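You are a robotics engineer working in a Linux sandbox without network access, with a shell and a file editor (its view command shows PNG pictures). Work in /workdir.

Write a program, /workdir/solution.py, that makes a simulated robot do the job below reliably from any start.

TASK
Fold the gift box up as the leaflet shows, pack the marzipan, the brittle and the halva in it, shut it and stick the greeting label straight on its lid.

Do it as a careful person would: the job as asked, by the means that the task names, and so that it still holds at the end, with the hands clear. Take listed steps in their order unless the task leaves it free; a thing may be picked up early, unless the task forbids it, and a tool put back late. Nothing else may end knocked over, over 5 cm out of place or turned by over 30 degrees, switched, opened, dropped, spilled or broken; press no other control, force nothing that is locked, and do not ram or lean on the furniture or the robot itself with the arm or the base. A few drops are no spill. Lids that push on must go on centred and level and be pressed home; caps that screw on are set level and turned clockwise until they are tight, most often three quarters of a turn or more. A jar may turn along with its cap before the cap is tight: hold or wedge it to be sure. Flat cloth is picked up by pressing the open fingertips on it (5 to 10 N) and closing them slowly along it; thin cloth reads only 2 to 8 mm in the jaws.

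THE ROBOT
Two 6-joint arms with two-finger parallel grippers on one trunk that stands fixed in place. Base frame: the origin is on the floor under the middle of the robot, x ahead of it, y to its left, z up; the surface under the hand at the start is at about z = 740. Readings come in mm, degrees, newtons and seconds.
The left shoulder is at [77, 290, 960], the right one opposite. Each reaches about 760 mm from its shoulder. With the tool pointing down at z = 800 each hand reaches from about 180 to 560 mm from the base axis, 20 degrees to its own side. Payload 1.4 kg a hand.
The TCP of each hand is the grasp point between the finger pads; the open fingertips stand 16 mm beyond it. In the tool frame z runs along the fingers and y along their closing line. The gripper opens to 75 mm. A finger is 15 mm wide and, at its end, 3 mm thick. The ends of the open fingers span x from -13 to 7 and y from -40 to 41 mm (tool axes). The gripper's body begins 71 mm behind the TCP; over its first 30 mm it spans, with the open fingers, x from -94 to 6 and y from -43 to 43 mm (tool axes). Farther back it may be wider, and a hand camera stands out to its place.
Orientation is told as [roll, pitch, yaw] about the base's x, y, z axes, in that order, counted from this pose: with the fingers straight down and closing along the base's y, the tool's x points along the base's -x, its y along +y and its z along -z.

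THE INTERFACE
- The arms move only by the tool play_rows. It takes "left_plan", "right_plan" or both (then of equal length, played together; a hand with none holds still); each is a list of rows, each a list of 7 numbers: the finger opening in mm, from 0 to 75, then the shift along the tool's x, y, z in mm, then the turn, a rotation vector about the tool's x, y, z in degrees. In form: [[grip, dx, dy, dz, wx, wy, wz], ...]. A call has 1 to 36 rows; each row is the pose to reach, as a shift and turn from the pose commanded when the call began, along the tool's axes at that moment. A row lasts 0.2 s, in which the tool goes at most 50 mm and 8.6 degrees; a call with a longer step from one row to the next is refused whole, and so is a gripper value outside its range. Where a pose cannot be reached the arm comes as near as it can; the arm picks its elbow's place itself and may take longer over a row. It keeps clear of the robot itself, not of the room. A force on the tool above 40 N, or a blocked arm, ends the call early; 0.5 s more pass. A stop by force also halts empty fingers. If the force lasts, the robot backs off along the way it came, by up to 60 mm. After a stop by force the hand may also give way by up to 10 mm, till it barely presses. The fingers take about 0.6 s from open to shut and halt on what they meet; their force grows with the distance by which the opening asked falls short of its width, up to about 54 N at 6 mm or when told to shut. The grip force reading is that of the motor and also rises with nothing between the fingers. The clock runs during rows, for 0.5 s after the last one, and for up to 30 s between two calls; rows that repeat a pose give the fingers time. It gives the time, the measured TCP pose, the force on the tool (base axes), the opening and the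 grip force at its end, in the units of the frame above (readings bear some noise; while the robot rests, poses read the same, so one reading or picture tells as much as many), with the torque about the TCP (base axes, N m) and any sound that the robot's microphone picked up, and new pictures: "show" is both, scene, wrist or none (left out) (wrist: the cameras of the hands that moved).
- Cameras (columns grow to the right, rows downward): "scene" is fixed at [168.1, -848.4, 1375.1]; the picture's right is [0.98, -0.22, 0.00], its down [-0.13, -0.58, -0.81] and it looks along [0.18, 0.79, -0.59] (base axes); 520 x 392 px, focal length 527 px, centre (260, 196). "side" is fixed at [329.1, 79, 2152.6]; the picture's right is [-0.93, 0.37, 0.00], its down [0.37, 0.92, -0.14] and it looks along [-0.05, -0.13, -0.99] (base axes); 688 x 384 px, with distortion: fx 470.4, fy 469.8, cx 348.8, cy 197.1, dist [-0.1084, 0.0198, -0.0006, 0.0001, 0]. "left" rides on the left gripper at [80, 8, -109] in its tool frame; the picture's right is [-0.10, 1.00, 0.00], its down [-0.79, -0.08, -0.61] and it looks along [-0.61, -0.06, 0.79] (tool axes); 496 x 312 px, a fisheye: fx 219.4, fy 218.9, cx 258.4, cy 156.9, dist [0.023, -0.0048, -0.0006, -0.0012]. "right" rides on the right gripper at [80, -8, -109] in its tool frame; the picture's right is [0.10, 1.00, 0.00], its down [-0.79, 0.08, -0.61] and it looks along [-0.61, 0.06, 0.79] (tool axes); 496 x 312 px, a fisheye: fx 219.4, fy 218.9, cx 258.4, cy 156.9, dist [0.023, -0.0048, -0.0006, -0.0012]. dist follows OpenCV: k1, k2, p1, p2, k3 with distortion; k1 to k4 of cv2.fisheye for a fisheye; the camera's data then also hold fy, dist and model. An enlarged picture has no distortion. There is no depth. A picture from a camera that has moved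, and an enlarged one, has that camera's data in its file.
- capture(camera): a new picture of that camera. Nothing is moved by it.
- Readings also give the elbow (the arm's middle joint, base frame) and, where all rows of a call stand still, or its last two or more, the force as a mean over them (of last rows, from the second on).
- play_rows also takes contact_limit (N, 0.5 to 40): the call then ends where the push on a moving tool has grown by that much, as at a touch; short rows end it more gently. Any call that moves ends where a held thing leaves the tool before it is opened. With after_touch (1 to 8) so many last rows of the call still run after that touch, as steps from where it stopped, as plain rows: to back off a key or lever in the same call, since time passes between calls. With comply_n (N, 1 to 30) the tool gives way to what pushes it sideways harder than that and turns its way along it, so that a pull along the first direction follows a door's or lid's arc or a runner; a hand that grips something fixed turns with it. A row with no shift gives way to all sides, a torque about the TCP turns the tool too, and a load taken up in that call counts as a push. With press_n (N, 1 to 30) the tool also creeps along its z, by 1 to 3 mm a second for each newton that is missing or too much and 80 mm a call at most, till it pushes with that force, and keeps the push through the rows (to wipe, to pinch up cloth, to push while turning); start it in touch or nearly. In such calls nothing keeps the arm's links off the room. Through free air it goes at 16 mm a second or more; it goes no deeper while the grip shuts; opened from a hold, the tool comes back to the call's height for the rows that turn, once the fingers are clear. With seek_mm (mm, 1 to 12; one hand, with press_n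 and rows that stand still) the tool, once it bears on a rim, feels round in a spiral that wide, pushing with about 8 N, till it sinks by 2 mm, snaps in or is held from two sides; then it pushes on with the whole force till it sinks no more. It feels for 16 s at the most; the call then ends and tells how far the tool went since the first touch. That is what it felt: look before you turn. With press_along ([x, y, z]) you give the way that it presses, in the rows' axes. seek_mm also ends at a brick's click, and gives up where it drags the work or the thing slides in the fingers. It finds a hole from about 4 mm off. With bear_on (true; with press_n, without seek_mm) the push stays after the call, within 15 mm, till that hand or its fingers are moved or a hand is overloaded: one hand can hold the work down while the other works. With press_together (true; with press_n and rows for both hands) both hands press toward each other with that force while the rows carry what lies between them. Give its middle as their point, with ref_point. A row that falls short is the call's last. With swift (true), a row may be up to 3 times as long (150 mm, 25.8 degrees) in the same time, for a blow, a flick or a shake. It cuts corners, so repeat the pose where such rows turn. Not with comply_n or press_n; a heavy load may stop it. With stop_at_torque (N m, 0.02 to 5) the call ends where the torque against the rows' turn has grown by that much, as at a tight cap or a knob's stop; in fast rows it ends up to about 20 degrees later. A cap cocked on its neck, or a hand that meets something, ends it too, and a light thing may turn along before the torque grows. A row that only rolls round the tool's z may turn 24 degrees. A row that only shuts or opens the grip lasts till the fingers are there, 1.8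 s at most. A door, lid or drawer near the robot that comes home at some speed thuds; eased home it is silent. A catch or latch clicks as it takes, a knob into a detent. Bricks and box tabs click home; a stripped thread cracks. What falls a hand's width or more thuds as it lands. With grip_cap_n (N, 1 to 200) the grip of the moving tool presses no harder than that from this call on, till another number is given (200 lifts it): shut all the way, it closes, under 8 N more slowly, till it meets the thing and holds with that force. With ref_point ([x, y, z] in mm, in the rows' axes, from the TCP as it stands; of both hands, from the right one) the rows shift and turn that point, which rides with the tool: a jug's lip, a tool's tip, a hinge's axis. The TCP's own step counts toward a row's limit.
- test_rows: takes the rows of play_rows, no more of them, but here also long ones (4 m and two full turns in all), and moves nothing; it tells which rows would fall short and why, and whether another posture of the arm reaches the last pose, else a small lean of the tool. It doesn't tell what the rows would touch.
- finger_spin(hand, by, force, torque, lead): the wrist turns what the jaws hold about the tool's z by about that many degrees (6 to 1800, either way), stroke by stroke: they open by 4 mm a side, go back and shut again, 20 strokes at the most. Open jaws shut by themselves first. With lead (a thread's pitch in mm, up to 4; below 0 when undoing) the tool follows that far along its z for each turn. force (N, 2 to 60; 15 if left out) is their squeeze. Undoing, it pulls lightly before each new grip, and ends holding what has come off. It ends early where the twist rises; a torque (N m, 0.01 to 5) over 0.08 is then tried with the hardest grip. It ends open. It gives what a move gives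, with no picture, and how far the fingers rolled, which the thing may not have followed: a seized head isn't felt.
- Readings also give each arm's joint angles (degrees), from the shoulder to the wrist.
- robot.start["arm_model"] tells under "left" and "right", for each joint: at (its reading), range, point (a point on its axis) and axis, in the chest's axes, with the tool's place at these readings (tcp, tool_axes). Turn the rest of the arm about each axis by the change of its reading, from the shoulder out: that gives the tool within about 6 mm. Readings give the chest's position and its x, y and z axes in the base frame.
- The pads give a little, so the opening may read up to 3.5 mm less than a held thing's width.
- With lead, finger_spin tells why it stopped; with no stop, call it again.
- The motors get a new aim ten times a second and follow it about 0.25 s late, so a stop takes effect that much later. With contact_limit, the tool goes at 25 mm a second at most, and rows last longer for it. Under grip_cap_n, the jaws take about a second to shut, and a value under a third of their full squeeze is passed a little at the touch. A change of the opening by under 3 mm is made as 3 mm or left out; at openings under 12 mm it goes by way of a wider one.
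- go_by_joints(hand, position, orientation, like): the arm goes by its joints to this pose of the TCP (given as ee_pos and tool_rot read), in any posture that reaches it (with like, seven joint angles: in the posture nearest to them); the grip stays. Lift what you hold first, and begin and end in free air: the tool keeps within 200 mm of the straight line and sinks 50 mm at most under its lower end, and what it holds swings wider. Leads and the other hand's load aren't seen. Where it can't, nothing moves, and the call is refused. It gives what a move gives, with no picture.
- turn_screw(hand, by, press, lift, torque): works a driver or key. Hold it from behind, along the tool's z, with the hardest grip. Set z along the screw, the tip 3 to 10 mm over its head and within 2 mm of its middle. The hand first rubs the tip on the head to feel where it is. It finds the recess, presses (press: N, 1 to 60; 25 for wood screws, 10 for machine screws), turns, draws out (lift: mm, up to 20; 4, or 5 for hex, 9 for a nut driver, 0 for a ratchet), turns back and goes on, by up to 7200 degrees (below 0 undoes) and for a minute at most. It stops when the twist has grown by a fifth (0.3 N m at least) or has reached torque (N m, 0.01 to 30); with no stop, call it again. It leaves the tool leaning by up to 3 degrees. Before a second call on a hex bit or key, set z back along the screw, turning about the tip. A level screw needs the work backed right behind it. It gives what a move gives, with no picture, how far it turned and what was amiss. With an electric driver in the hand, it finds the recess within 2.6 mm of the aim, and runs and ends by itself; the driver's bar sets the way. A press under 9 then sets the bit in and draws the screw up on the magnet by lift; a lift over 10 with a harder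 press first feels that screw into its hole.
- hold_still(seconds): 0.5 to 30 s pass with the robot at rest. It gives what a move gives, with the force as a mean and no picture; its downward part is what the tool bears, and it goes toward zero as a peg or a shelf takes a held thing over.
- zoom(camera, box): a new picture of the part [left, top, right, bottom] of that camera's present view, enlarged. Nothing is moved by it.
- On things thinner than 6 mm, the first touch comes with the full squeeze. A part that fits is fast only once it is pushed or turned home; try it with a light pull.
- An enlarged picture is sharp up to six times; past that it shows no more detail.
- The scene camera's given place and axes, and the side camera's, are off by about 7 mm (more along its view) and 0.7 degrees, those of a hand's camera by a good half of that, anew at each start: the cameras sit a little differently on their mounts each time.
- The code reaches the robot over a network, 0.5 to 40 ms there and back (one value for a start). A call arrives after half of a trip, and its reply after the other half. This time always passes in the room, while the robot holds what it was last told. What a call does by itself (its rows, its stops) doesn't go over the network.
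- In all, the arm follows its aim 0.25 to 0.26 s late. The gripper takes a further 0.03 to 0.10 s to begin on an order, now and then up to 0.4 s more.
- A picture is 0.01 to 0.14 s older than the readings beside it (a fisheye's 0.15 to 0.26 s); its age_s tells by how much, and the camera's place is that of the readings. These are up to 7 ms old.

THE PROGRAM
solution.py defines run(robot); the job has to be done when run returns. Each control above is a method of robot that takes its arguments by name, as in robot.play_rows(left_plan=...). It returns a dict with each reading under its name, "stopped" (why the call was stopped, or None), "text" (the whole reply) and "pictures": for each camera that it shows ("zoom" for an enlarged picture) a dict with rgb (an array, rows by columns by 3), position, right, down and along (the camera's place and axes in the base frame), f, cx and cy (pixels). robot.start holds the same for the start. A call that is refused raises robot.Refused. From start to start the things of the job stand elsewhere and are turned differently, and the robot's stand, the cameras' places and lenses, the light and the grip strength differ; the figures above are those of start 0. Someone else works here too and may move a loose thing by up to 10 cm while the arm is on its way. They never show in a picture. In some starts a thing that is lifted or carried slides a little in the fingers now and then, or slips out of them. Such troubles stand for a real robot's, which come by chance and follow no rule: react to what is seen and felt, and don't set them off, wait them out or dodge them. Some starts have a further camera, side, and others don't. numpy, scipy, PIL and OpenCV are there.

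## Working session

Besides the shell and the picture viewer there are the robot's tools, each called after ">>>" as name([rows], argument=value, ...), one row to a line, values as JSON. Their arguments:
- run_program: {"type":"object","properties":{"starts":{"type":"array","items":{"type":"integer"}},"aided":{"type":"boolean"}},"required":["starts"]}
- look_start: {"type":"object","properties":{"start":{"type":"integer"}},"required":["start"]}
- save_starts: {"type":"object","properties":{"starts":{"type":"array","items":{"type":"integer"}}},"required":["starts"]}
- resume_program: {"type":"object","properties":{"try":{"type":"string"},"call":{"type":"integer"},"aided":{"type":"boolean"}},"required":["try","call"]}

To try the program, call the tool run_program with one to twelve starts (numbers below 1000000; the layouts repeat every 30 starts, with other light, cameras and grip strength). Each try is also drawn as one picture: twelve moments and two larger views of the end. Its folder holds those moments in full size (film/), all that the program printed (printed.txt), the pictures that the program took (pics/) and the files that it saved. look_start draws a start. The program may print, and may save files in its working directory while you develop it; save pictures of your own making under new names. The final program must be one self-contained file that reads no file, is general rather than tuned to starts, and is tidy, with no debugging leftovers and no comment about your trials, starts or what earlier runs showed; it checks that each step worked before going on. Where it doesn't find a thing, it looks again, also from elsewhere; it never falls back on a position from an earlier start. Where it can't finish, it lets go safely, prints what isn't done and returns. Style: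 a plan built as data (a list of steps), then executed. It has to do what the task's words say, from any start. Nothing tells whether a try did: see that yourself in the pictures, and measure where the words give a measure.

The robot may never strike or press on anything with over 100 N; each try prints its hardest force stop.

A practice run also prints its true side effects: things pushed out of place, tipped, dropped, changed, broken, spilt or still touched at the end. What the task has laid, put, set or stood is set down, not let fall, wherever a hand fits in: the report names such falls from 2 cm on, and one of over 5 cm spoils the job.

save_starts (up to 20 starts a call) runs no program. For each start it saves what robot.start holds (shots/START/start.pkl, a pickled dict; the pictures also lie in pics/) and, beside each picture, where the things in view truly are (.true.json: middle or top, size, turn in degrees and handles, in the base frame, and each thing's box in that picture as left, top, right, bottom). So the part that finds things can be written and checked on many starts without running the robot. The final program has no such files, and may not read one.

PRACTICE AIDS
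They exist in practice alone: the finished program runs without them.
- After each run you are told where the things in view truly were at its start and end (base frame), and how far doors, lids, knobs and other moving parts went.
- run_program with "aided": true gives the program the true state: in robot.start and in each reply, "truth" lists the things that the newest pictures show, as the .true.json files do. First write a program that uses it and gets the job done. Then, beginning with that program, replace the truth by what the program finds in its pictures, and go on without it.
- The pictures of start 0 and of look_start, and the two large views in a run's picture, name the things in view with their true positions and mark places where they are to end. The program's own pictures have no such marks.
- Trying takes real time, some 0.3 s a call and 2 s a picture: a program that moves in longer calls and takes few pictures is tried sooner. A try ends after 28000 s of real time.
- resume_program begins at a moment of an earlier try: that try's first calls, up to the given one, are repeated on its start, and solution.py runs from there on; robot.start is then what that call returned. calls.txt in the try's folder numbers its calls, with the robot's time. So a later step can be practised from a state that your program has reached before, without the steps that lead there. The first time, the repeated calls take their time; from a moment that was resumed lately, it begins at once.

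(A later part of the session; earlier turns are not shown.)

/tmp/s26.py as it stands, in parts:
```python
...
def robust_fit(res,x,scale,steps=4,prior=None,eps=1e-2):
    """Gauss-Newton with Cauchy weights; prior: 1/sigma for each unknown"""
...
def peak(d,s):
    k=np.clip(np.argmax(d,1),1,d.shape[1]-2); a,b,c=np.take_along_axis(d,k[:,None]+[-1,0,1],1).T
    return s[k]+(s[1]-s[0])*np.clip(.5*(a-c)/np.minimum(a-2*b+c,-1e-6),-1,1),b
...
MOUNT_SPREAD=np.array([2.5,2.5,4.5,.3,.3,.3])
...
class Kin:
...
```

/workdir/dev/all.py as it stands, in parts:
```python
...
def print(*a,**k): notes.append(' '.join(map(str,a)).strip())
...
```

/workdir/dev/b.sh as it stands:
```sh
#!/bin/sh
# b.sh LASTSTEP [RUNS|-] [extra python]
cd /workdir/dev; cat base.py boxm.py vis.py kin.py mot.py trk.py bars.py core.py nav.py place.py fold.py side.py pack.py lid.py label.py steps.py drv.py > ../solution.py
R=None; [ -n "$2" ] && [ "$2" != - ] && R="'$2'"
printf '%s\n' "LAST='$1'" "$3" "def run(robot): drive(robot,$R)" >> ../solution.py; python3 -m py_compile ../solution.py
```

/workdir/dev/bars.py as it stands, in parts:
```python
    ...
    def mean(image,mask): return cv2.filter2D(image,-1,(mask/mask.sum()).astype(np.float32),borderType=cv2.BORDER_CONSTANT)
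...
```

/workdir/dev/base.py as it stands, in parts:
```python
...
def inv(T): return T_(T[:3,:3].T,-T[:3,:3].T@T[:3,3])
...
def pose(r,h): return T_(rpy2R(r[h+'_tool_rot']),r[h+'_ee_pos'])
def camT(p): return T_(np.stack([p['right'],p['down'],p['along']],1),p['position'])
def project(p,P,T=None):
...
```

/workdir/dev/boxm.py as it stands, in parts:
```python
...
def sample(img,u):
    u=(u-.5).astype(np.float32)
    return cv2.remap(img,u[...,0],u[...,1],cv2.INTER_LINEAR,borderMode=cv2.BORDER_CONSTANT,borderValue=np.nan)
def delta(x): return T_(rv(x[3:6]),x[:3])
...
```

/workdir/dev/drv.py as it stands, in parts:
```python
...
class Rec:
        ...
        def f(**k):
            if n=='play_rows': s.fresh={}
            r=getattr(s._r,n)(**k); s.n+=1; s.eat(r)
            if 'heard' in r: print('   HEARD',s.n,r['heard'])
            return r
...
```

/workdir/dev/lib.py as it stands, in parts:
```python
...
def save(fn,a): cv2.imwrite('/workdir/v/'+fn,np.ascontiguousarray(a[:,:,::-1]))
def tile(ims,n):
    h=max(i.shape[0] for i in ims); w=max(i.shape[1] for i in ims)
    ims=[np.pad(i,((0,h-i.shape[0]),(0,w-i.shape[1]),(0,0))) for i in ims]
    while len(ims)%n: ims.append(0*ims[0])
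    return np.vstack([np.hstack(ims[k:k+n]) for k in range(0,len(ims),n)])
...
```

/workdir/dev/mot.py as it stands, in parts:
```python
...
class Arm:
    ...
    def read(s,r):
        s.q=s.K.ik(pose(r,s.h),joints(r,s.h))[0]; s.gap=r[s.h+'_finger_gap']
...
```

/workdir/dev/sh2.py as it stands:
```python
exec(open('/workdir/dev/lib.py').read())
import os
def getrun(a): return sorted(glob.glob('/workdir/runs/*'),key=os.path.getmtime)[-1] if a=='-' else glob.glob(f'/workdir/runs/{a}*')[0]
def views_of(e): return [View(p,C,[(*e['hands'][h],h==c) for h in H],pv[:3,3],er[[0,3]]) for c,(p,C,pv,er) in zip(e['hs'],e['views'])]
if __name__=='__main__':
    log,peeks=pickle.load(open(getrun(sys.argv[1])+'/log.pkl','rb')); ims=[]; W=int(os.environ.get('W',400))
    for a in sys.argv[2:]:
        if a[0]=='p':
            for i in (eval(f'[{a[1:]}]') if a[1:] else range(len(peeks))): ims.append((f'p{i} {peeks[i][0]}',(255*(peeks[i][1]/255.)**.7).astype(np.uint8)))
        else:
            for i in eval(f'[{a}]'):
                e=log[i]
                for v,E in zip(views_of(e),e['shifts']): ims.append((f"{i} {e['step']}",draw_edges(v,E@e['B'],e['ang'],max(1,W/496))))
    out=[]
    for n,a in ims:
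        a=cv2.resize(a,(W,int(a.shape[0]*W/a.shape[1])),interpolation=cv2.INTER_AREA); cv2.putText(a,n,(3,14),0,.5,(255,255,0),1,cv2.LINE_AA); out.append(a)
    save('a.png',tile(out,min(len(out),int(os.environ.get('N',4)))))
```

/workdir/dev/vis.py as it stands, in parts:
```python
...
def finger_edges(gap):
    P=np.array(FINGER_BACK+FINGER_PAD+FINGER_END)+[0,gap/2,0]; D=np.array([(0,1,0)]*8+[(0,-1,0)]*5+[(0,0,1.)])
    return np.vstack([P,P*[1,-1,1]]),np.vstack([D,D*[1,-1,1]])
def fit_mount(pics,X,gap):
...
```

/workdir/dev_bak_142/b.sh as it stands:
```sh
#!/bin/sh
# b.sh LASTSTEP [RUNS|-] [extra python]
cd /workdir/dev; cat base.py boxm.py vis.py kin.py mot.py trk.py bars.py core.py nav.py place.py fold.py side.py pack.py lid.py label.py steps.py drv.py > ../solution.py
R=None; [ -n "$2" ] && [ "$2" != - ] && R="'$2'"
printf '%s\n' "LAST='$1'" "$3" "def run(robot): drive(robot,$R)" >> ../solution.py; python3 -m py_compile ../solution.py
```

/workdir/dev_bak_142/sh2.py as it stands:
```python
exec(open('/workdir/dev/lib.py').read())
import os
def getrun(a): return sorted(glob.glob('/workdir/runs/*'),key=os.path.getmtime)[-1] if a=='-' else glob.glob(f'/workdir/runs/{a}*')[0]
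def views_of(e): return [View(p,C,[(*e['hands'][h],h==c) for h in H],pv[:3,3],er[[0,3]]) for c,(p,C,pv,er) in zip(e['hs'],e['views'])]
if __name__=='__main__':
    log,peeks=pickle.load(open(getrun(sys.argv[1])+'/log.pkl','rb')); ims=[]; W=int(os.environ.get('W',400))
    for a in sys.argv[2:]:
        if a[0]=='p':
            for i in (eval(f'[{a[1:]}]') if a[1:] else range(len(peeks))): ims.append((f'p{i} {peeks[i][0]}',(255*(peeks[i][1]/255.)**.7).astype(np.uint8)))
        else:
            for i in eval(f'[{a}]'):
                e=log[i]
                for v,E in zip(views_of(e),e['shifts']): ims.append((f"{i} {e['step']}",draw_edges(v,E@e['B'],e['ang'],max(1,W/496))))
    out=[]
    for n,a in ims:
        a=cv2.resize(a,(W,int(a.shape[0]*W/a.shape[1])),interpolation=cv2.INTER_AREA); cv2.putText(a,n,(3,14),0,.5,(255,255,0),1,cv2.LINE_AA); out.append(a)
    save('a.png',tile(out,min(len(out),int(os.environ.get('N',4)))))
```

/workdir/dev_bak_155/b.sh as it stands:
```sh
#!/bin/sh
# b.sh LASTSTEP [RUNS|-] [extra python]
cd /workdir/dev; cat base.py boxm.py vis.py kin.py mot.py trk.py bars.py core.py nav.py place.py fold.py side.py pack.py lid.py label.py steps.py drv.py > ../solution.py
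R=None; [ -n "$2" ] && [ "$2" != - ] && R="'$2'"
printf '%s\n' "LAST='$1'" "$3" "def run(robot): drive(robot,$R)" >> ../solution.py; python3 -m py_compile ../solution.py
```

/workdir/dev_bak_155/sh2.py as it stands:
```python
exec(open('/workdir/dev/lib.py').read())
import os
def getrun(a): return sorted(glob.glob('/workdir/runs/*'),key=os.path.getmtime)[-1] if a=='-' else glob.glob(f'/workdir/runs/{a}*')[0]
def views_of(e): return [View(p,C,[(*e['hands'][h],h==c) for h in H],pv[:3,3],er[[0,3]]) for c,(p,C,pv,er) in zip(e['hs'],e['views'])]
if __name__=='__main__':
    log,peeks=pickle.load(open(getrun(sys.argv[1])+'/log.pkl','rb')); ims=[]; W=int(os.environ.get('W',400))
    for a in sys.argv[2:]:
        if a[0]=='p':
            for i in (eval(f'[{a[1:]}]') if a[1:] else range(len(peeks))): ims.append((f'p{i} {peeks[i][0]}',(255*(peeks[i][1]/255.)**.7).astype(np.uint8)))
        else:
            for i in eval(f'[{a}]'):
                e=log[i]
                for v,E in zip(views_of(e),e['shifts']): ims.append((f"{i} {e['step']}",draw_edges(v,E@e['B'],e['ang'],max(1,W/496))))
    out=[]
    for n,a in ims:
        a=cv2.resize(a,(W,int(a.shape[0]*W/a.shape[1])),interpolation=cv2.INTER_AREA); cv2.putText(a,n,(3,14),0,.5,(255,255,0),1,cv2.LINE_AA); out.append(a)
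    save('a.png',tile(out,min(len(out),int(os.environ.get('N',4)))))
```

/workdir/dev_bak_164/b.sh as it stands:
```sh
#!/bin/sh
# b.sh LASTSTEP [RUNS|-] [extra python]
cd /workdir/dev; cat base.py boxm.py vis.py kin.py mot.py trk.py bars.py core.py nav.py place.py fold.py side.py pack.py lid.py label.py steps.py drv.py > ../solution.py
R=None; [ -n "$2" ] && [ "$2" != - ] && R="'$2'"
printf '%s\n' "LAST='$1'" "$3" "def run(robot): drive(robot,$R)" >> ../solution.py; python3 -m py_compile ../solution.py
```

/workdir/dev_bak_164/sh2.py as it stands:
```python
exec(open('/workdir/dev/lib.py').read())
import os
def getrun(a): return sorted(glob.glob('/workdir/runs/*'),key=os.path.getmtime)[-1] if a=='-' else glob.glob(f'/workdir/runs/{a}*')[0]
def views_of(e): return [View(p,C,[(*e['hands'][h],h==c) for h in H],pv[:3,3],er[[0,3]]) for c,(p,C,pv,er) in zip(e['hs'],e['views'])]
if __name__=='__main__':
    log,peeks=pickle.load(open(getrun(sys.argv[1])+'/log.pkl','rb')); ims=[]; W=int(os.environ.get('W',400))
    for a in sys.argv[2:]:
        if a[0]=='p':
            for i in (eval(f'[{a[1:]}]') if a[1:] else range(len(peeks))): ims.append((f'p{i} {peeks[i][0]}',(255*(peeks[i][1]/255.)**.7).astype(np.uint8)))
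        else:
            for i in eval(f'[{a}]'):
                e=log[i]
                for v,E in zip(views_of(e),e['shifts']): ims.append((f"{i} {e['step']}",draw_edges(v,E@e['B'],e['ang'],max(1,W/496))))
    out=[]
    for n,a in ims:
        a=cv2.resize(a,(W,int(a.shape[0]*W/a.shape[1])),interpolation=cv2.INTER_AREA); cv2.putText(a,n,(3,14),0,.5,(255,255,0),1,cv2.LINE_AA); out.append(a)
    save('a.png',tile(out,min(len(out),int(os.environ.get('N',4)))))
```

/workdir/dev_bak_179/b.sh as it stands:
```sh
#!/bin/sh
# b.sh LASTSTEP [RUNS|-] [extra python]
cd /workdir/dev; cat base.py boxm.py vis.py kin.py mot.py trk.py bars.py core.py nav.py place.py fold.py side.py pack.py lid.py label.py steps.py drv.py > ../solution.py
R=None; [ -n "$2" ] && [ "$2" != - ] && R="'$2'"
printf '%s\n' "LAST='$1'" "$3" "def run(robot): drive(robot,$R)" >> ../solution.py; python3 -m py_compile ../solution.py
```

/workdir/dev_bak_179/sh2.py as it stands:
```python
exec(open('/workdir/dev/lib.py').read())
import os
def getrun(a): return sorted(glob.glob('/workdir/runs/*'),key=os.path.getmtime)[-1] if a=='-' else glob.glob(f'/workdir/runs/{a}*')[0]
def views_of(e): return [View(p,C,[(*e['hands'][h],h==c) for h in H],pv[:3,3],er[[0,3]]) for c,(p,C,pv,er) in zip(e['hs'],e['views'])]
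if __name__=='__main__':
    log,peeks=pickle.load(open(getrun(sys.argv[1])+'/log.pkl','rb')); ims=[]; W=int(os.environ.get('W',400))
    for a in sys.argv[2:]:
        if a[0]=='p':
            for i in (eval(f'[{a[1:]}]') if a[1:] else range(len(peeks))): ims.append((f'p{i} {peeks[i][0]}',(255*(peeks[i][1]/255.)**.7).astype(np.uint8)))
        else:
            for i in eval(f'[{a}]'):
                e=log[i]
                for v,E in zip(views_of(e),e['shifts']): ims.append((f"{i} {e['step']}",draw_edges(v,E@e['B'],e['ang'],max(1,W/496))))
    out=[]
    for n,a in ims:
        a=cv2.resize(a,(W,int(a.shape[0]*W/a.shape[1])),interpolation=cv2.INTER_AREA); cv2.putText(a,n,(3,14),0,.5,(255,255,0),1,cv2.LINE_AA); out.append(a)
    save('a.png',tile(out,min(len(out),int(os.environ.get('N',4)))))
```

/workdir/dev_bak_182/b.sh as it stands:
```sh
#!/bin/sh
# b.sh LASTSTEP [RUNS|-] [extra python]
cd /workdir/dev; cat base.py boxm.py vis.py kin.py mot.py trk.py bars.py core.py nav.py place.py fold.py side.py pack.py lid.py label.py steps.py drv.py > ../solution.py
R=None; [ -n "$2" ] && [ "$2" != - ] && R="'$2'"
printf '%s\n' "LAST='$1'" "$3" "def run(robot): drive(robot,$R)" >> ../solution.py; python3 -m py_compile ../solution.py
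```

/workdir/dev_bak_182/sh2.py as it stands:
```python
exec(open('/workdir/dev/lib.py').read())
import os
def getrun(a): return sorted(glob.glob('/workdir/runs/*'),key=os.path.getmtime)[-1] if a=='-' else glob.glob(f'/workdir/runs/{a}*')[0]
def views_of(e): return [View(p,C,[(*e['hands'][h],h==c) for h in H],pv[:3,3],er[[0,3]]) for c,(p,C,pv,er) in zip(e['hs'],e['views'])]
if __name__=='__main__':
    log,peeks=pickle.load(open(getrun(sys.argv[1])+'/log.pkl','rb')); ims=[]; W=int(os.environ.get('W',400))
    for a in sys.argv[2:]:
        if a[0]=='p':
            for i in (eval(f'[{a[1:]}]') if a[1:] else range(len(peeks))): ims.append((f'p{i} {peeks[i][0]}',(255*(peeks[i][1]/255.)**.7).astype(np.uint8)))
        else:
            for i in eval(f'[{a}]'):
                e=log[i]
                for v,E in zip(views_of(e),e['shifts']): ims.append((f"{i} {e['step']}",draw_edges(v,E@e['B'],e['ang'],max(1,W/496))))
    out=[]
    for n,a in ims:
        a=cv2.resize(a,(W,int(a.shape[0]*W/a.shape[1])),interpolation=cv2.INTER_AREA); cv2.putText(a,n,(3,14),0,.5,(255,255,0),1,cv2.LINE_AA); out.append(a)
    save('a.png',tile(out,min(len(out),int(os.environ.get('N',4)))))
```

>>> resume_program(try="188_start24", call=40, aided=true)

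```text
start 24: the program ran to its end; ended at 67 s after 24 calls; force stops 0; side effects: none; picture: runs/189_start24/film.png
truly, at the start (base frame, mm): gift box middle [348.0, -42.0, 741.0], turned -106.0 degrees; marzipan middle [378.0, 258.0, 757.0], turned 26.0 degrees; gift box inside top [352.0, -43.0, 743.0], turned -106.0 degrees; brittle middle [337.0, 328.0, 756.0], turned 30.0 degrees; halva middle [296.0, 399.0, 757.0], turned 34.0 degrees; greeting label middle [483.0, -408.0, 815.0], turned -76.0 degrees; gift box right outer wall middle [313.0, -167.0, 741.0], turned to 0.0 degrees (shut 90.0, open 0.0); gift box front wall middle [258.0, -17.0, 741.0], turned to 0.0 degrees (shut 90.0, open 0.0); gift box right front ear middle [226.0, -135.0, 741.0], turned to -0.0 degrees (shut 90.0, open 0.0); gift box back wall middle [437.0, -67.0, 741.0], turned to -0.0 degrees (shut 90.0, open 0.0); gift box right wall top middle [303.0, -201.0, 741.0], turned to 0.0 degrees (shut 90.0, open 0.0); gift box right back ear middle [403.0, -185.0, 741.0], turned to 0.0 degrees (shut 90.0, open 0.0); sweets board middle [337.0, 328.0, 744.0], turned 30.0 degrees; gift box left inner wall middle [401.0, 150.0, 741.0], turned to 0.0 degrees (shut 90.0, open 0.0); gift box right inner wall middle [294.0, -234.0, 741.0], turned to 0.0 degrees (shut 90.0, open 0.0); gift box left wall top middle [392.0, 117.0, 741.0], turned to 0.0 degrees (shut 90.0, open 0.0)
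truly, at the end (base frame, mm): gift box middle [329.0, -91.0, 742.0], turned -105.0 degrees; marzipan middle [378.0, 258.0, 757.0], turned 26.0 degrees; gift box inside top [332.0, -92.0, 743.0], turned -105.0 degrees; brittle middle [337.0, 328.0, 756.0], turned 30.0 degrees; halva middle [296.0, 399.0, 757.0], turned 34.0 degrees; greeting label middle [483.0, -408.0, 815.0], turned -76.0 degrees; gift box right back ear middle [385.0, -233.0, 742.0], turned to 0.1 degrees (shut 90.0, open 0.0); gift box left back ear middle [449.0, 3.0, 742.0], turned to 0.3 degrees (shut 90.0, open 0.0); gift box back wall middle [418.0, -115.0, 742.0], turned to -0.0 degrees (shut 90.0, open 0.0); gift box left wall top middle [372.0, 68.0, 742.0], turned to 0.0 degrees (shut 90.0, open 0.0); gift box left inner wall middle [381.0, 101.0, 742.0], turned to 0.0 degrees (shut 90.0, open 0.0); gift box right lid wing middle [479.0, -246.0, 742.0], turned to 0.0 degrees (shut 90.0, open 0.0); gift box left outer wall middle [363.0, 35.0, 742.0], turned to 0.0 degrees (shut 90.0, open 0.0); gift box right outer wall middle [295.0, -216.0, 742.0], turned to -0.0 degrees (shut 90.0, open 0.0); gift box left lid wing middle [536.0, -33.0, 742.0], turned to 0.1 degrees (shut 90.0, open 0.0); gift box lid middle [507.0, -139.0, 741.0], turned to 0.0 degrees (shut 90.0, open 0.0)
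truly, parts that move: gift box right outer wall turns from 90 (shut) to 0 (open) degrees: 0 at the start, 0 to 0 on the way, -0 at the end; gift box front wall turns from 90 (shut) to 0 (open) degrees: 0 at the start, 0 to 0 on the way, 0 at the end; gift box right front ear turns from 90 (shut) to 0 (open) degrees: -0 at the start, -0 to -0 on the way, 0 at the end; gift box back wall turns from 90 (shut) to 0 (open) degrees: -0 at the start, -0 to -0 on the way, -0 at the end; gift box right wall top turns from 90 (shut) to 0 (open) degrees: 0 at the start, 0 to 0.1 on the way, 0.1 at the end; gift box right back ear turns from 90 (shut) to 0 (open) degrees: 0 at the start, 0 to 0.1 on the way, 0.1 at the end; gift box left inner wall turns from 90 (shut) to 0 (open) degrees: 0 at the start, 0 to 0 on the way, 0 at the end; gift box right inner wall turns from 90 (shut) to 0 (open) degrees: 0 at the start, 0 to 0.1 on the way, 0.1 at the end
  look#0 lr 496 0.97 d-1,3,1 -1,-1,-2 1,1,-2
    0 329,-91,-15,0  earBL=0.3 earBR=0.1 87,68,25 e-1,-44,7 93,-74,40 e5,38,11 F0,-0,-4 F-1,-1,-4
    3 329,-91,-15,0  earBL=0.3 earBR=0.1 86,74,46 e-2,-26,4 88,-79,58 e0,21,5 F-1,2,-3 F-0,-1,-3
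  look#1 lr 414 0.95 d-2,5,1 -1,-2,-3 0,-1,-1
4 prise_back_ears @ 64 329,-91,-15,0  
END 4prise_back_ears 64 []
```

```bash
cd /workdir; dev/b.sh prise_back 188 'trace_moves(cams=("left","right"),cam="right",size=70); VERBOSE=1; LOUD=1'
```

```text
(no output)
```

>>> resume_program(try="188_start24", call=40, aided=true)

```text
start 24: the program ran to its end; ended at 64 s after 34 calls; force stops 0; side effects: none; picture: runs/190_start24/film.png
truly, at the start (base frame, mm): gift box middle [348.0, -42.0, 741.0], turned -106.0 degrees; marzipan middle [378.0, 258.0, 757.0], turned 26.0 degrees; gift box inside top [352.0, -43.0, 743.0], turned -106.0 degrees; brittle middle [337.0, 328.0, 756.0], turned 30.0 degrees; halva middle [296.0, 399.0, 757.0], turned 34.0 degrees; greeting label middle [483.0, -408.0, 815.0], turned -76.0 degrees; gift box right outer wall middle [313.0, -167.0, 741.0], turned to 0.0 degrees (shut 90.0, open 0.0); gift box front wall middle [258.0, -17.0, 741.0], turned to 0.0 degrees (shut 90.0, open 0.0); gift box right front ear middle [226.0, -135.0, 741.0], turned to -0.0 degrees (shut 90.0, open 0.0); gift box back wall middle [437.0, -67.0, 741.0], turned to -0.0 degrees (shut 90.0, open 0.0); gift box right wall top middle [303.0, -201.0, 741.0], turned to 0.0 degrees (shut 90.0, open 0.0); gift box right back ear middle [403.0, -185.0, 741.0], turned to 0.0 degrees (shut 90.0, open 0.0); sweets board middle [337.0, 328.0, 744.0], turned 30.0 degrees; gift box left inner wall middle [401.0, 150.0, 741.0], turned to 0.0 degrees (shut 90.0, open 0.0); gift box right inner wall middle [294.0, -234.0, 741.0], turned to 0.0 degrees (shut 90.0, open 0.0); gift box left wall top middle [392.0, 117.0, 741.0], turned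 to 0.0 degrees (shut 90.0, open 0.0)
truly, at the end (base frame, mm): gift box middle [327.0, -92.0, 742.0], turned -105.0 degrees; marzipan middle [378.0, 258.0, 757.0], turned 26.0 degrees; gift box inside top [331.0, -93.0, 743.0], turned -105.0 degrees; brittle middle [337.0, 328.0, 756.0], turned 30.0 degrees; halva middle [296.0, 399.0, 757.0], turned 34.0 degrees; greeting label middle [483.0, -408.0, 815.0], turned -76.0 degrees; gift box right back ear middle [385.0, -234.0, 742.0], turned to 0.0 degrees (shut 90.0, open 0.0); gift box left back ear middle [447.0, 3.0, 742.0], turned to 0.1 degrees (shut 90.0, open 0.0); gift box back wall middle [417.0, -116.0, 742.0], turned to -0.0 degrees (shut 90.0, open 0.0); gift box left wall top middle [369.0, 67.0, 742.0], turned to 0.0 degrees (shut 90.0, open 0.0); gift box left inner wall middle [378.0, 100.0, 742.0], turned to 0.0 degrees (shut 90.0, open 0.0); gift box right lid wing middle [479.0, -246.0, 742.0], turned to 0.0 degrees (shut 90.0, open 0.0); gift box left outer wall middle [360.0, 33.0, 742.0], turned to 0.0 degrees (shut 90.0, open 0.0); gift box right outer wall middle [294.0, -218.0, 742.0], turned to -0.0 degrees (shut 90.0, open 0.0); gift box left lid wing middle [535.0, -33.0, 742.0], turned to 0.1 degrees (shut 90.0, open 0.0); gift box lid middle [506.0, -139.0, 742.0], turned to 0.0 degrees (shut 90.0, open 0.0)
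truly, parts that move: gift box right outer wall turns from 90 (shut) to 0 (open) degrees: 0 at the start, 0 to 0 on the way, -0 at the end; gift box front wall turns from 90 (shut) to 0 (open) degrees: 0 at the start, 0 to 0 on the way, 0 at the end; gift box right front ear turns from 90 (shut) to 0 (open) degrees: -0 at the start, -0 to -0 on the way, 0 at the end; gift box back wall turns from 90 (shut) to 0 (open) degrees: -0 at the start, -0 to -0 on the way, -0 at the end; gift box right wall top turns from 90 (shut) to 0 (open) degrees: 0 at the start, 0 to 0.1 on the way, 0.1 at the end; gift box right back ear turns from 90 (shut) to 0 (open) degrees: 0 at the start, 0 to 0 on the way, 0 at the end; gift box left inner wall turns from 90 (shut) to 0 (open) degrees: 0 at the start, 0 to 0 on the way, 0 at the end; gift box right inner wall turns from 90 (shut) to 0 (open) degrees: 0 at the start, 0 to 0.1 on the way, 0.1 at the end
   mv 43 343,-51,-13 217,-316,74,27,0 l:85,126,32 e-3,-0,-4 r:83,-130,32 e-5,-2,-4 F-0,-1,1 F0,1,2  
  look#0 lr 498 0.97 d-2,3,1 -1,-1,-2 1,0,-3
   mv 51 343,-51,-13 217,-316,74,27,0 l:88,128,8 e-0,0,1 r:84,-130,19 e-4,-2,12 F4,-2,8 F-4,-1,17  
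   mv 57 328,-90,-15 232,-267,74,29,0 l:83,68,13 e-15,-43,5 r:88,-74,31 e8,39,12 F-8,5,3 F-4,-1,0  
   mv 63 327,-92,-15 232,-265,74,29,0 l:86,73,46 e-7,-26,4 r:90,-78,57 e6,21,4 F-2,2,-3 F1,-1,-3  
   mv 69 327,-92,-15 232,-265,74,29,0 l:86,128,23 e-2,1,-6 r:86,-128,38 e-2,-0,-2 F10,-5,-2 F5,1,-1  
  look#1 lr 404 0.94 d-1,5,1 -1,-2,-3 0,-1,-1
4 prise_back_ears @ 74 327,-92,-15,0  
END 4prise_back_ears 74 []
```

```bash
cd /workdir; W=400 N=4 python3 dev/sh2.py 190_start24 p0,1,2,3
```

```text
(no output)
```

View /workdir/v/a.png

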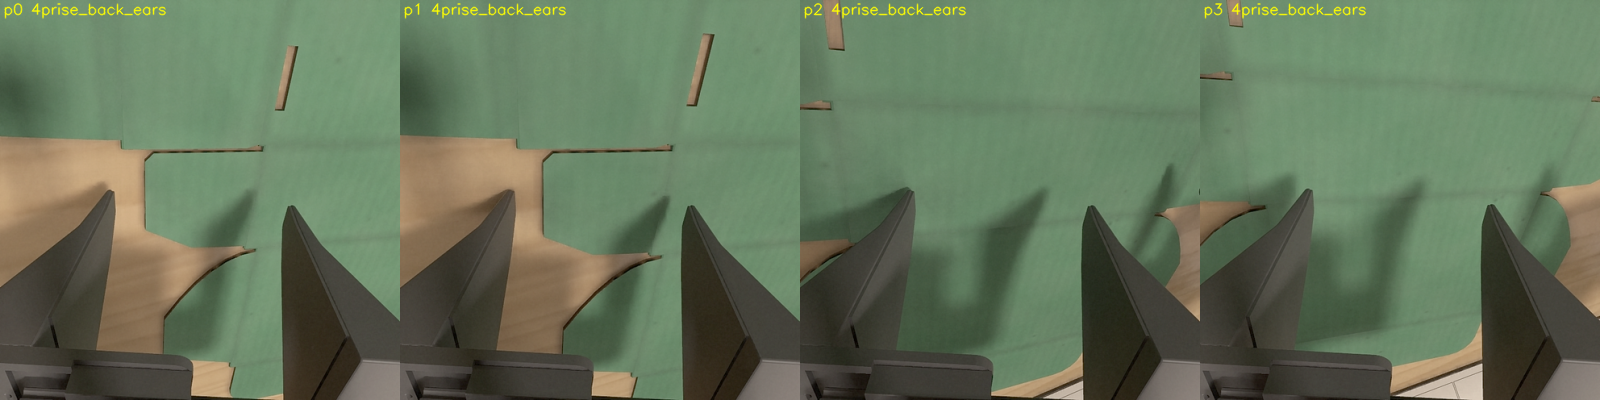

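```bash
cd /workdir; grep -n "def fit_mount" -B22 -A26 dev/trk.py dev/bars.py dev/vis.py | cut -d: -f2- | cut -c1-240 | sed 's/^dev\/[a-z]*.py-//'; for d in runs/18[0478]_*; do echo -n "${d#runs/}: "; grep "^   hold" $d/log.txt | awk '{printf "%s ", $2}'; python3 -c "
import pickle,numpy as np
np.set_printoptions(precision=1,suppress=True)
a=pickle.load(open('$d/state1.pkl','rb'))['arm']; print(a['left']['mount'],a['right']['mount'])"; done
```

```text
 1/sigma for each unknown"""
3-    x=np.array(x,float); P=np.zeros(len(x)) if prior is None else np.asarray(prior,float)**2

5-        r=res(x); J=np.stack([(res(x+eps*e)-r)/eps for e in np.eye(len(x))],1)
6-        d=np.zeros(len(x))

8-            w=1/(1+((r+J@d)/scale)**2)/scale**2
,None])+np.diag(P+1e-9); d=-np.linalg.solve(A,J.T@(w*r)+P*x)
10-        x=x+d
11-    return x,res(x),A

,None]+[-1,0,1],1).T
14-    return s[k]+(s[1]-s[0])*np.clip(.5*(a-c)/np.minimum(a-2*b+c,-1e-6),-1,1),b
15-FINGER_BACK=[(6,3.3,11),(6,4.2,6),(6,5.3,0),(6,6.35,-6),(6,7.6,-12),(6,9.95,-18),(6,12.45,-24),(6,15,-30)]
16-FINGER_PAD=[(-9.7,.4,12),(-14.3,.4,7),(-19.8,.4,0),(-23.9,.4,-7),(-28.2,.4,-14)]
17-FINGER_END=[(6,1.5,14.8)]

19-    P=np.array(FINGER_BACK+FINGER_PAD+FINGER_END)+[0,gap/2,0]; D=np.array([(0,1,0)]*8+[(0,-1,0)]*5+[(0,0,1.)])
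20-    return np.vstack([P,P*[1,-1,1]]),np.vstack([D,D*[1,-1,1]])
21:def fit_mount(pics,X,gap):
22-    p=pics[0]; img=cv2.GaussianBlur(np.mean([q['rgb'][...,1] for q in pics],0).astype(np.float32),(0,0),.6)
23-    P,D=finger_edges(gap); m=np.zeros(6)

,None]
,None]+s[None,:,None]*n[:,None])+20) if reach>4 else sample(img,u[:,None]+s[None,:,None]*n[:,None])
,4:]-pr[:,:-4],s[2:-2])[0][:,None]*n
((project(p,P,X@delta(m))-t)*n).sum(1),m,max(.4,reach/5),2,1/MOUNT_SPREAD)
29-    return m,A,np.median(np.abs(r))
30-MOUNT_SPREAD=np.array([2.5,2.5,4.5,.3,.3,.3])
180_start12: -1.0 0.5 0.7 1.2 -0.5 -0.3 0.8 [-0.7 -0.1 -4.7 -0.  -0.1 -0.2] [ 1.4  0.6  1.  -0.3  0.2  0.2]
180_start13: 0.1 -0.1 -0.3 2.6 1.9 2.1 1.6 -0.9 -1.2 0.9 [-2.3  1.4  1.  -0.2  0.1  0.1] [-1.3  2.  -0.9 -0.1 -0.3 -0.2]
180_start14: 0.7 2.5 0.3 0.7 0.8 1.6 0.1 [-0.1  0.8 -2.5 -0.4  0.2  0.2] [ 1.6  2.7 -5.6 -0.1 -0.  -0.2]
180_start3: 0.9 2.0 1.4 1.7 0.2 0.6 0.5 [ 4.8 -0.9 -2.9  0.1  0.5  0.1] [-1.6 -2.2  5.6  0.1  0.1  0. ]
180_start5: -0.7 1.0 2.8 3.9 0.1 0.5 2.8 2.8 [ 3.5  2.3  2.4 -0.3  0.1 -0. ] [ 5.5 -1.4  4.5 -0.1  0.5 -0.1]
180_start9: 1.0 2.6 -0.6 0.8 1.3 1.1 -0.0 [-1.  -1.2 -1.5  0.3  0.5  0. ] [ 0.1  0.9  1.  -0.2  0.3  0.3]
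184_start0: 0.3 1.8 -0.9 1.2 0.6 1.1 -1.3 [-6.6 -3.  11.5 -0.2  1.6  0.1] [ 0.4  0.7 -3.  -0.1 -0.2 -0.2]
184_start2: 0.4 2.4 -0.2 -0.2 0.2 1.1 -0.7 [ 3.6  0.7 -4.6 -0.1  0.2  0.1] [ 6.7 -0.5 -1.   0.2  0.  -0.3]
184_start43: -0.3 1.4 0.5 0.1 -12.2 [ -2.8   0.2 -10.1  -0.4   0.3   0.2] [ 1.2 -1.3 -1.2  0.1 -0.2 -0.2]
184_start6: -0.8 0.3 -0.1 -0.4 -0.9 -0.7 -1.1 [ 0.4 -1.9 -3.1  0.1  0.3  0.3] [ 3.2 -1.5  1.5 -0.3  0.3  0.2]
184_start7: 0.2 1.8 0.3 0.6 0.8 0.6 -0.1 [-0.4  2.7 -2.7  0.1  0.2  0.1] [ 5.8  0.5  9.4 -0.1  0.2  0.3]
184_start8: -1.3 0.2 1.2 0.8 -0.7 -0.4 -0.2 [-0.4 -0.7  6.5  0.1  0.   0.1] [-3.1 -4.2 -5.3 -0.3 -0.6 -0.1]
187_start10: 0.8 2.1 -0.1 0.8 1.2 1.7 -0.4 [-0.6  2.6 -0.5 -0.1  0.3 -0. ] [ 3.  -0.8 -4.9  0.1 -0.1 -0.2]
187_start11: -0.1 1.2 0.2 0.4 0.2 0.6 -0.7 [-0.4 -0.9 -8.7  0.1  0.2  0.4] [ 1.9 -0.7  4.6 -0.  -0.4 -0.1]
187_start15: 0.0 1.7 0.2 0.4 0.6 0.5 -0.2 [ 5.4 -0.9 -9.3 -0.1  0.3  0.2] [-1.3 -3.2 -6.6  0.1 -0.1 -0.2]
187_start16: 0.1 1.3 0.6 0.5 0.3 0.4 -1.3 [ 2.  -0.4  5.1  0.1  0.  -0.2] [-0.2  0.9 -3.8 -0.6  0.2 -0. ]
187_start17: 0.0 2.1 -0.2 0.8 0.9 1.4 -0.1 [-0.5 -1.5 -7.   0.1 -0.  -0.1] [ 4.9 -1.9  1.5  0.  -0.7 -0.1]
187_start18: -0.5 0.4 0.8 0.9 -0.2 0.0 -0.4 [ 1.4 -3.   0.5 -0.1  0.4 -0. ] [ 1.5  2.8 -4.6 -0.  -0.5  0.1]
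188_start19: -0.3 1.7 0.1 0.4 0.3 -0.5 [-0.9 -2.4 -4.8 -0.2  0.1  0.1] [-1.2 -0.9  0.1 -0.  -0.4 -0.2]
188_start20: 0.6 2.2 -0.3 0.4 1.2 1.8 -0.3 [-3.6 -1.5  4.8 -0.1  0.4  0.1] [ 6.8  0.5 -4.7 -0.3  0.2 -0.2]
188_start21: 0.1 1.0 0.4 0.7 -0.4 -0.9 0.4 [ 1.   1.5  5.6  0.   0.1 -0. ] [ 0.2  1.3 -4.7 -0.5 -0.3 -0.1]
188_start22: -1.7 -0.4 1.8 -0.8 1.9 1.9 -0.8 -0.0 1.0 1.0 -1.7 [-0.2 -1.6 -9.8 -0.   0.6  0.2] [-0.2 -2.5 -4.   0.2 -0.4 -0.2]
188_start23: 1.4 1.9 0.0 -0.1 1.7 1.8 -1.6 [-4.3 -1.3  0.2 -0.1  0.   0.2] [-4.3  1.2 10.8 -0.1 -0.3 -0.1]
188_start24: 8.6 7.6 0.1 0.4 8.8 8.9 -0.3 [ 2.4  1.6 -2.8 -0.1  0.   0. ] [ 0.6 -3.8 -2.6 -0.4  0.   0.1]
```

```bash
cd /workdir; sed -n 21,30p dev/vis.py; grep -n "def peak" -A3 dev/vis.py; cat > /tmp/mo.py <<'E'
exec(open('/workdir/dev/lib.py').read())
def data(d,h):
    V=[v for v in pickle.load(open(d+'/views.pkl','rb')) if v[0]=='1calibrate' and v[1]==h]
    a=pickle.load(open(d+'/state0.pkl','rb'))['arm'][h]; K=Kin.__new__(Kin); K.__dict__.update(a['K'])
    p=pickle.load(open(f'/workdir/shots/0/start.pkl','rb'))
    X=inv(pose(p,h))@camT(p['pictures'][h])
    return [v[2] for v in V],X
if __name__=='__main__':
  ims=[]
  for d,h in (('188_start24','right'),('188_start24','left'),('188_start23','right')):
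    pics,X=data('/workdir/runs/'+d,h); m,A,r=fit_mount(pics,X,75); print(m,r,np.sqrt(np.diag(np.linalg.inv(A))))
    img=np.mean([q['rgb'] for q in pics],0); img=cv2.resize((255*(img/255)**.6).astype(np.uint8)[120:260,130:400],None,fx=2.6,fy=2.6,interpolation=cv2.INTER_CUBIC)
    for u in project(pics[0],finger_edges(75)[0],X@delta(m)): cv2.circle(img,tuple(int(x) for x in ((u-[130,120]+.5)*2.6)),2,(255,0,255),-1)
    ims.append(img)
  save('a.png',tile(ims,2))
E
python3 /tmp/mo.py
```

```text
def fit_mount(pics,X,gap):
    p=pics[0]; img=cv2.GaussianBlur(np.mean([q['rgb'][...,1] for q in pics],0).astype(np.float32),(0,0),.6)
    P,D=finger_edges(gap); m=np.zeros(6)
    for reach in (14,8,5,3,2.5):
        u=project(p,P,X@delta(m)); n=project(p,P+D,X@delta(m))-u; n/=np.linalg.norm(n,axis=1)[:,None]
        s=np.arange(-reach-1,reach+1.1,.5); pr=np.log(sample(img,u[:,None]+s[None,:,None]*n[:,None])+20) if reach>4 else sample(img,u[:,None]+s[None,:,None]*n[:,None])
        t=u+peak(pr[:,4:]-pr[:,:-4],s[2:-2])[0][:,None]*n
        m,r,A=robust_fit(lambda m:((project(p,P,X@delta(m))-t)*n).sum(1),m,max(.4,reach/5),2,1/MOUNT_SPREAD)
    return m,A,np.median(np.abs(r))
MOUNT_SPREAD=np.array([2.5,2.5,4.5,.3,.3,.3])
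12:def peak(d,s):
13-    k=np.clip(np.argmax(d,1),1,d.shape[1]-2); a,b,c=np.take_along_axis(d,k[:,None]+[-1,0,1],1).T
14-    return s[k]+(s[1]-s[0])*np.clip(.5*(a-c)/np.minimum(a-2*b+c,-1e-6),-1,1),b
15-FINGER_BACK=[(6,3.3,11),(6,4.2,6),(6,5.3,0),(6,6.35,-6),(6,7.6,-12),(6,9.95,-18),(6,12.45,-24),(6,15,-30)]
[  0.4   1.8 -10.2  -0.1   0.1  -0. ] 0.19426689886773335 [0.7 0.8 0.2 0.3 0.2 0.2]
[ 2.3  2.1 -1.9 -0.   0.1 -0. ] 0.10174235969498122 [0.6 0.7 0.2 0.3 0.2 0.2]
[-4.4  0.1  9.6 -0.  -0.2 -0.2] 0.4198103944298146 [0.6 0.7 0.2 0.3 0.3 0.2]
```

View /workdir/v/a.png

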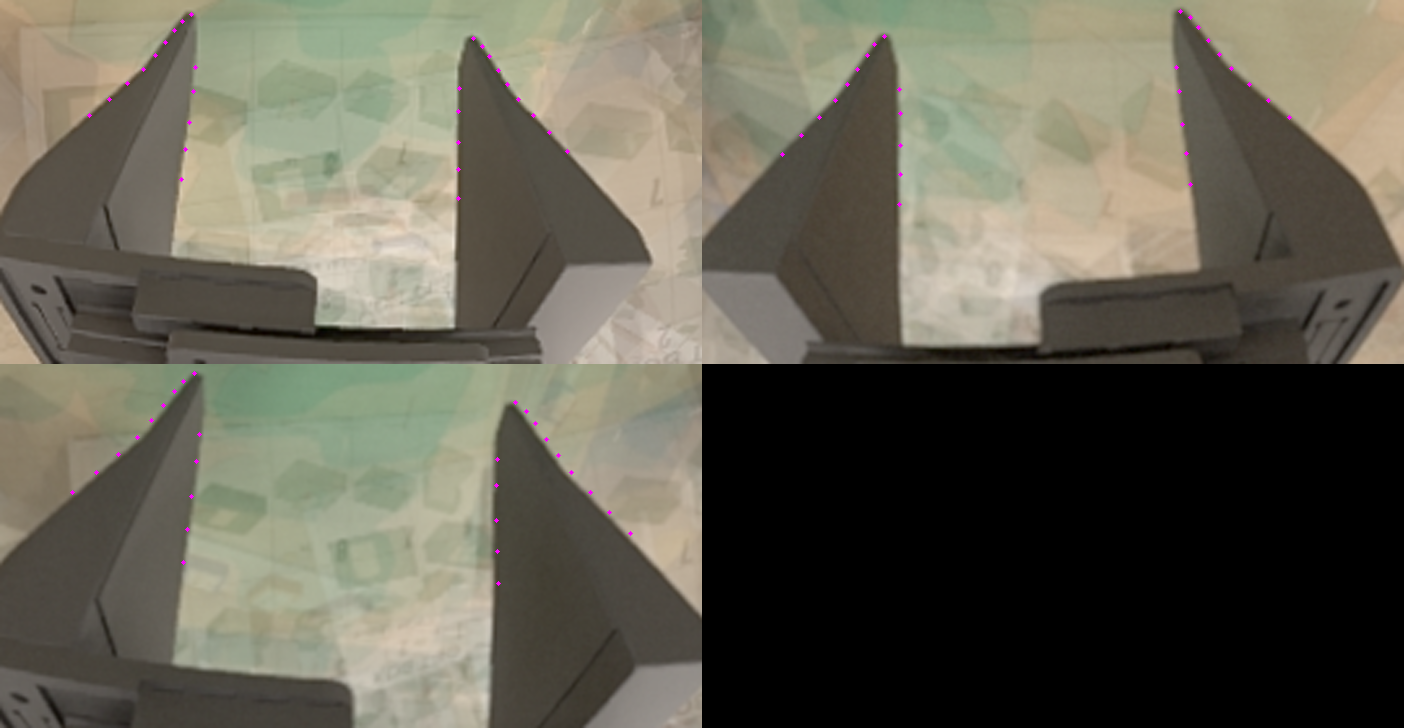

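```bash
cd /workdir; cat >> /tmp/mo2.py <<'E'
exec(open('/tmp/mo.py').read().split("if __name__")[0])
for d in sorted(glob.glob('/workdir/runs/18[0478]_*')):
    a=pickle.load(open(d+'/state1.pkl','rb'))['arm']; s=''
    for h in H:
        V=[v for v in pickle.load(open(d+'/views.pkl','rb')) if v[0]=='1calibrate' and v[1]==h]
        pics,X=data(d,h); a0=pickle.load(open(d+'/state0.pkl','rb'))['arm'][h]
        m,A,r=fit_mount(pics,X,75); s+=f'  {m[:3]-a[h]["mount"][:3]} {r:.2f}'
    print(d[-12:],s)
E
python3 /tmp/mo2.py; sed -n 1,12p dev/vis.py
```

```text
/180_start12   [1.7 0.3 0.6] 0.20  [ 0.9 -0.4 -0.9] 0.15
/180_start13   [ 2.2  0.1 -0.3] 0.13  [-1.  -0.9 -0.8] 0.12
/180_start14   [1.1 1.3 0.8] 0.14  [-0.3 -0.5 -0.2] 0.14
s/180_start3   [ 2.4  0.1 -0.1] 0.15  [-0.8 -0.9 -0.6] 0.19
s/180_start5   [1.9 0.2 0.7] 0.55  [ 0.1 -0.7 -1.1] 0.17
s/180_start9   [ 0.9 -1.3 -0.2] 0.18  [0.2 0.2 0.1] 0.16
s/184_start0   [ 3.9  0.4 -0. ] 0.15  [-0.6  0.1 -0.3] 0.15
s/184_start2   [0.3 0.1 0.4] 0.12  [-0.6 -0.3 -0.2] 0.13
/184_start43   [2.4 0.5 0.3] 0.12  [-1.5 -0.5 -0.6] 0.13
s/184_start6   [0.8 0.  0.9] 0.12  [ 0.3  0.2 -0.1] 0.22
s/184_start7   [ 1.4 -1.3 -0.7] 0.15  [-0.8 -0.3 -0.4] 0.20
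s/184_start8   [2.5 0.6 0.7] 0.16  [-0.2 -0.2 -0.8] 0.18
/187_start10   [ 1.6 -0.8 -1. ] 0.15  [-1.3 -0.1 -0.5] 0.11
/187_start11   [2.5 0.5 0.3] 0.11  [-0.4 -0.5 -0.9] 0.11
/187_start15   [0.3 0.2 0.3] 0.16  [ 0. -0. -0.] 0.13
/187_start16   [-0.  -0.4  0.6] 0.15  [0.4 0.8 0.6] 0.16
/187_start17   [ 0.4 -0.2 -0.1] 0.15  [-1.8  0.4 -0.1] 0.15
/187_start18   [1.8 1.1 0.8] 0.16  [-1.  -0.6 -0.6] 0.08
/188_start19   [ 1.7  0.1 -0.6] 0.15  [-1.  -0.  -0.8] 0.12
/188_start20   [1.9 1.1 0.5] 0.08  [ 0.4  0.6 -0.3] 0.14
/188_start21   [2.4 0.4 0.3] 0.15  [-0.6  0.1 -0.9] 0.13
/188_start22   [ 3.1 -0.6 -0.2] 0.14  [-1.  -0.4 -0.8] 0.10
/188_start23   [2.4 0.5 0. ] 0.12  [-0.2 -1.  -1.2] 0.42
/188_start24   [-0.1  0.5  0.9] 0.10  [-0.1  5.6 -7.6] 0.19
def robust_fit(res,x,scale,steps=4,prior=None,eps=1e-2):
    """Gauss-Newton with Cauchy weights; prior: 1/sigma for each unknown"""
    x=np.array(x,float); P=np.zeros(len(x)) if prior is None else np.asarray(prior,float)**2
    for _ in range(steps):
        r=res(x); J=np.stack([(res(x+eps*e)-r)/eps for e in np.eye(len(x))],1)
        d=np.zeros(len(x))
        for _ in range(5):
            w=1/(1+((r+J@d)/scale)**2)/scale**2
            A=J.T@(J*w[:,None])+np.diag(P+1e-9); d=-np.linalg.solve(A,J.T@(w*r)+P*x)
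        x=x+d
    return x,res(x),A
def peak(d,s):
```

```bash
cd /workdir; cat > /tmp/mo3.py <<'E'
exec(open('/tmp/mo.py').read().split("if __name__")[0])
def fit2(pics,X,gap):
    p=pics[0]; img=cv2.GaussianBlur(np.mean([q['rgb'][...,1] for q in pics],0).astype(np.float32),(0,0),.6); P,D=finger_edges(gap)
    def fit(m):
        for reach in (10,6,4,3,2.5):
            u=project(p,P,X@delta(m)); n=project(p,P+D,X@delta(m))-u; n/=np.linalg.norm(n,axis=1)[:,None]
            s=np.arange(-reach-1,reach+1.1,.5); pr=sample(img,u[:,None]+s[None,:,None]*n[:,None])
            if reach>4: pr=np.log(pr+20)
            shift,step=peak(pr[:,4:]-pr[:,:-4],s[2:-2]); t=u+shift[:,None]*n
            m,r,A=robust_fit(lambda m:((project(p,P,X@delta(m))-t)*n).sum(1),m,max(.4,reach/5),2,1/MOUNT_SPREAD)
        return (np.maximum(step,0)/(1+r**2)).sum(),m,A
    return sorted((fit(np.array([0,y,z,0,0,0.])) for y in (-3,3) for z in (-8,0,8)),key=lambda f:-f[0])
pics,X=data('/workdir/runs/188_start24','right')
for k in range(-1,6):
    sub=[p for i,p in enumerate(pics) if i!=k]; m,A,r=fit_mount(sub,X,75); print(k,m[:3],round(r,2),[(round(f[0]),f[1][:3]) for f in fit2(sub,X,75)[::5]])
t=time.time()
for d in sorted(glob.glob('/workdir/runs/18[0478]_*')):
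    for h in H:
        pics,X=data(d,h); m=fit_mount(pics,X,75)[0]; F=fit2(pics,X,75)
        if np.abs(F[0][1]-m).max()>.5 or F[-1][0]<.9*F[0][0]: print(d[-12:],h,m[:3],F[0][1][:3],[round(f[0]) for f in F])
print(time.time()-t)
E
python3 /tmp/mo3.py
```

```text
-1 [  0.4   1.8 -10.2] 0.19 [(1698, array([  0.5,   1.8, -10.4])), (654, array([ 0.2, -1.4, -1.8]))]
0 [  0.5   1.8 -10.3] 0.16 [(1779, array([  0.4,   1.8, -10.1])), (675, array([ 0.8, -1.8, -3.6]))]
1 [  0.5   1.8 -10.3] 0.18 [(1636, array([  0.5,   1.8, -10.5])), (778, array([ 0.7, -0.5, -3.8]))]
2 [  0.4   1.8 -10.2] 0.15 [(1671, array([  0.5,   1.8, -10.5])), (634, array([ 0.8, -1.9, -3.5]))]
3 [  0.5   1.8 -10.2] 0.14 [(1628, array([  0.6,   1.8, -10.4])), (605, array([ 0.8, -1.9, -3.5]))]
4 [ 0.4  1.8 -9.9] 0.15 [(1691, array([  0.5,   2. , -10.4])), (746, array([ 1.3, -2.9, -8.7]))]
5 [  0.5   1.8 -10.2] 0.18 [(1787, array([  0.6,   1.8, -10.4])), (760, array([ 1. , -2.7, -8.5]))]
/180_start12 left [ 0.9  0.2 -4.1] [ 1.   0.2 -4.1] [1560, 1543, 1402, 1393, 1360, 1157]
/180_start12 right [2.3 0.1 0.2] [ 2.4  0.1 -0.1] [1165, 1152, 1149, 1136, 930, 836]
/180_start13 right [-2.3  1.1 -1.7] [-2.3  1.1 -1.6] [1264, 1260, 1255, 1253, 1149, 607]
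/180_start14 left [ 1.   2.1 -1.8] [ 1.   2.1 -1.9] [1553, 1551, 1527, 863, 601, 590]
/180_start14 right [ 1.3  2.3 -5.8] [ 1.4  2.4 -5.6] [1031, 1015, 1011, 915, 788, 776]
s/180_start3 left [ 7.2 -0.8 -3. ] [ 7.2 -0.8 -2.4] [1198, 1189, 1098, 655, 609, 600]
s/180_start5 left [5.4 2.6 3.1] [5.6 2.7 3.2] [1045, 755, 732, 595, 584, 567]
s/180_start5 right [ 5.6 -2.1  3.4] [ 5.7 -2.3  3.2] [1397, 1384, 1383, 1330, 975, 744]
s/184_start0 left [-2.7 -2.6 11.5] [-2.7 -2.6 11.4] [1627, 1612, 1607, 1603, 1594, 765]
s/184_start2 left [ 3.9  0.8 -4.2] [ 3.8  0.7 -3.6] [1434, 1417, 1417, 1411, 1298, 1278]
s/184_start2 right [ 6.2 -0.7 -1.2] [ 6.1 -0.7 -1.1] [1349, 1344, 1344, 1335, 597, 271]
/184_start43 left [-0.4  0.6 -9.8] [-0.4  0.4 -8.5] [1142, 1141, 1124, 1113, 1110, 1106]
s/184_start7 left [ 1.   1.3 -3.4] [ 1.1  1.3 -3.4] [1719, 1714, 1712, 1709, 1542, 1537]
s/184_start7 right [5.  0.3 9. ] [ 4.5 -0.   8.8] [1098, 1089, 1055, 616, 137, 134]
s/184_start8 left [ 2.1 -0.1  7.2] [ 2.2 -0.1  7.3] [1469, 1466, 1466, 1464, 1448, 736]
s/184_start8 right [-3.3 -4.4 -6.1] [-3.4 -4.3 -6. ] [1270, 1266, 1232, 236, 132, 87]
/187_start10 left [ 1.   1.8 -1.6] [ 1.   1.7 -1.7] [1330, 1317, 1315, 1315, 1222, 423]
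/187_start11 left [ 2.1 -0.4 -8.3] [ 2.  -0.3 -8.4] [1340, 1333, 1332, 1316, 1310, 1110]
/187_start15 left [ 5.7 -0.7 -8.9] [ 5.7 -0.7 -8.9] [1158, 1146, 1122, 222, 215, 196]
/187_start16 left [ 2.  -0.7  5.7] [ 1.9 -0.7  5.7] [1483, 1472, 1465, 1437, 1419, 1271]
/187_start16 right [ 0.2  1.7 -3.2] [ 0.1  1.8 -3.1] [1174, 1170, 1158, 1100, 1028, 964]
/187_start18 right [ 0.5  2.3 -5.2] [ 0.5  2.3 -5.4] [1227, 1227, 1222, 1209, 1177, 953]
/188_start20 right [ 7.2  1.1 -5. ] [ 7.2  1.3 -5.1] [1361, 1360, 670, 585, 548, 354]
/188_start21 left [3.4 1.8 5.9] [3.5 1.8 5.9] [1365, 1359, 1355, 1346, 1193, 1051]
/188_start21 right [-0.4  1.4 -5.7] [-0.5  1.4 -4.8] [1275, 1269, 1267, 1264, 1245, 1061]
/188_start22 left [  2.8  -2.1 -10. ] [  2.8  -2.2 -10. ] [1994, 1987, 1987, 1983, 576, 381]
/188_start23 right [-4.4  0.1  9.6] [-4.5  0.2  6.2] [1266, 1262, 1181, 1058, 940, 286]
/188_start24 left [ 2.3  2.1 -1.9] [ 2.2  2.2 -1.9] [1377, 1373, 1357, 1353, 1174, 498]
/188_start24 right [  0.4   1.8 -10.2] [  0.5   1.8 -10.4] [1698, 1689, 1676, 875, 843, 654]
3.0872178077697754
```

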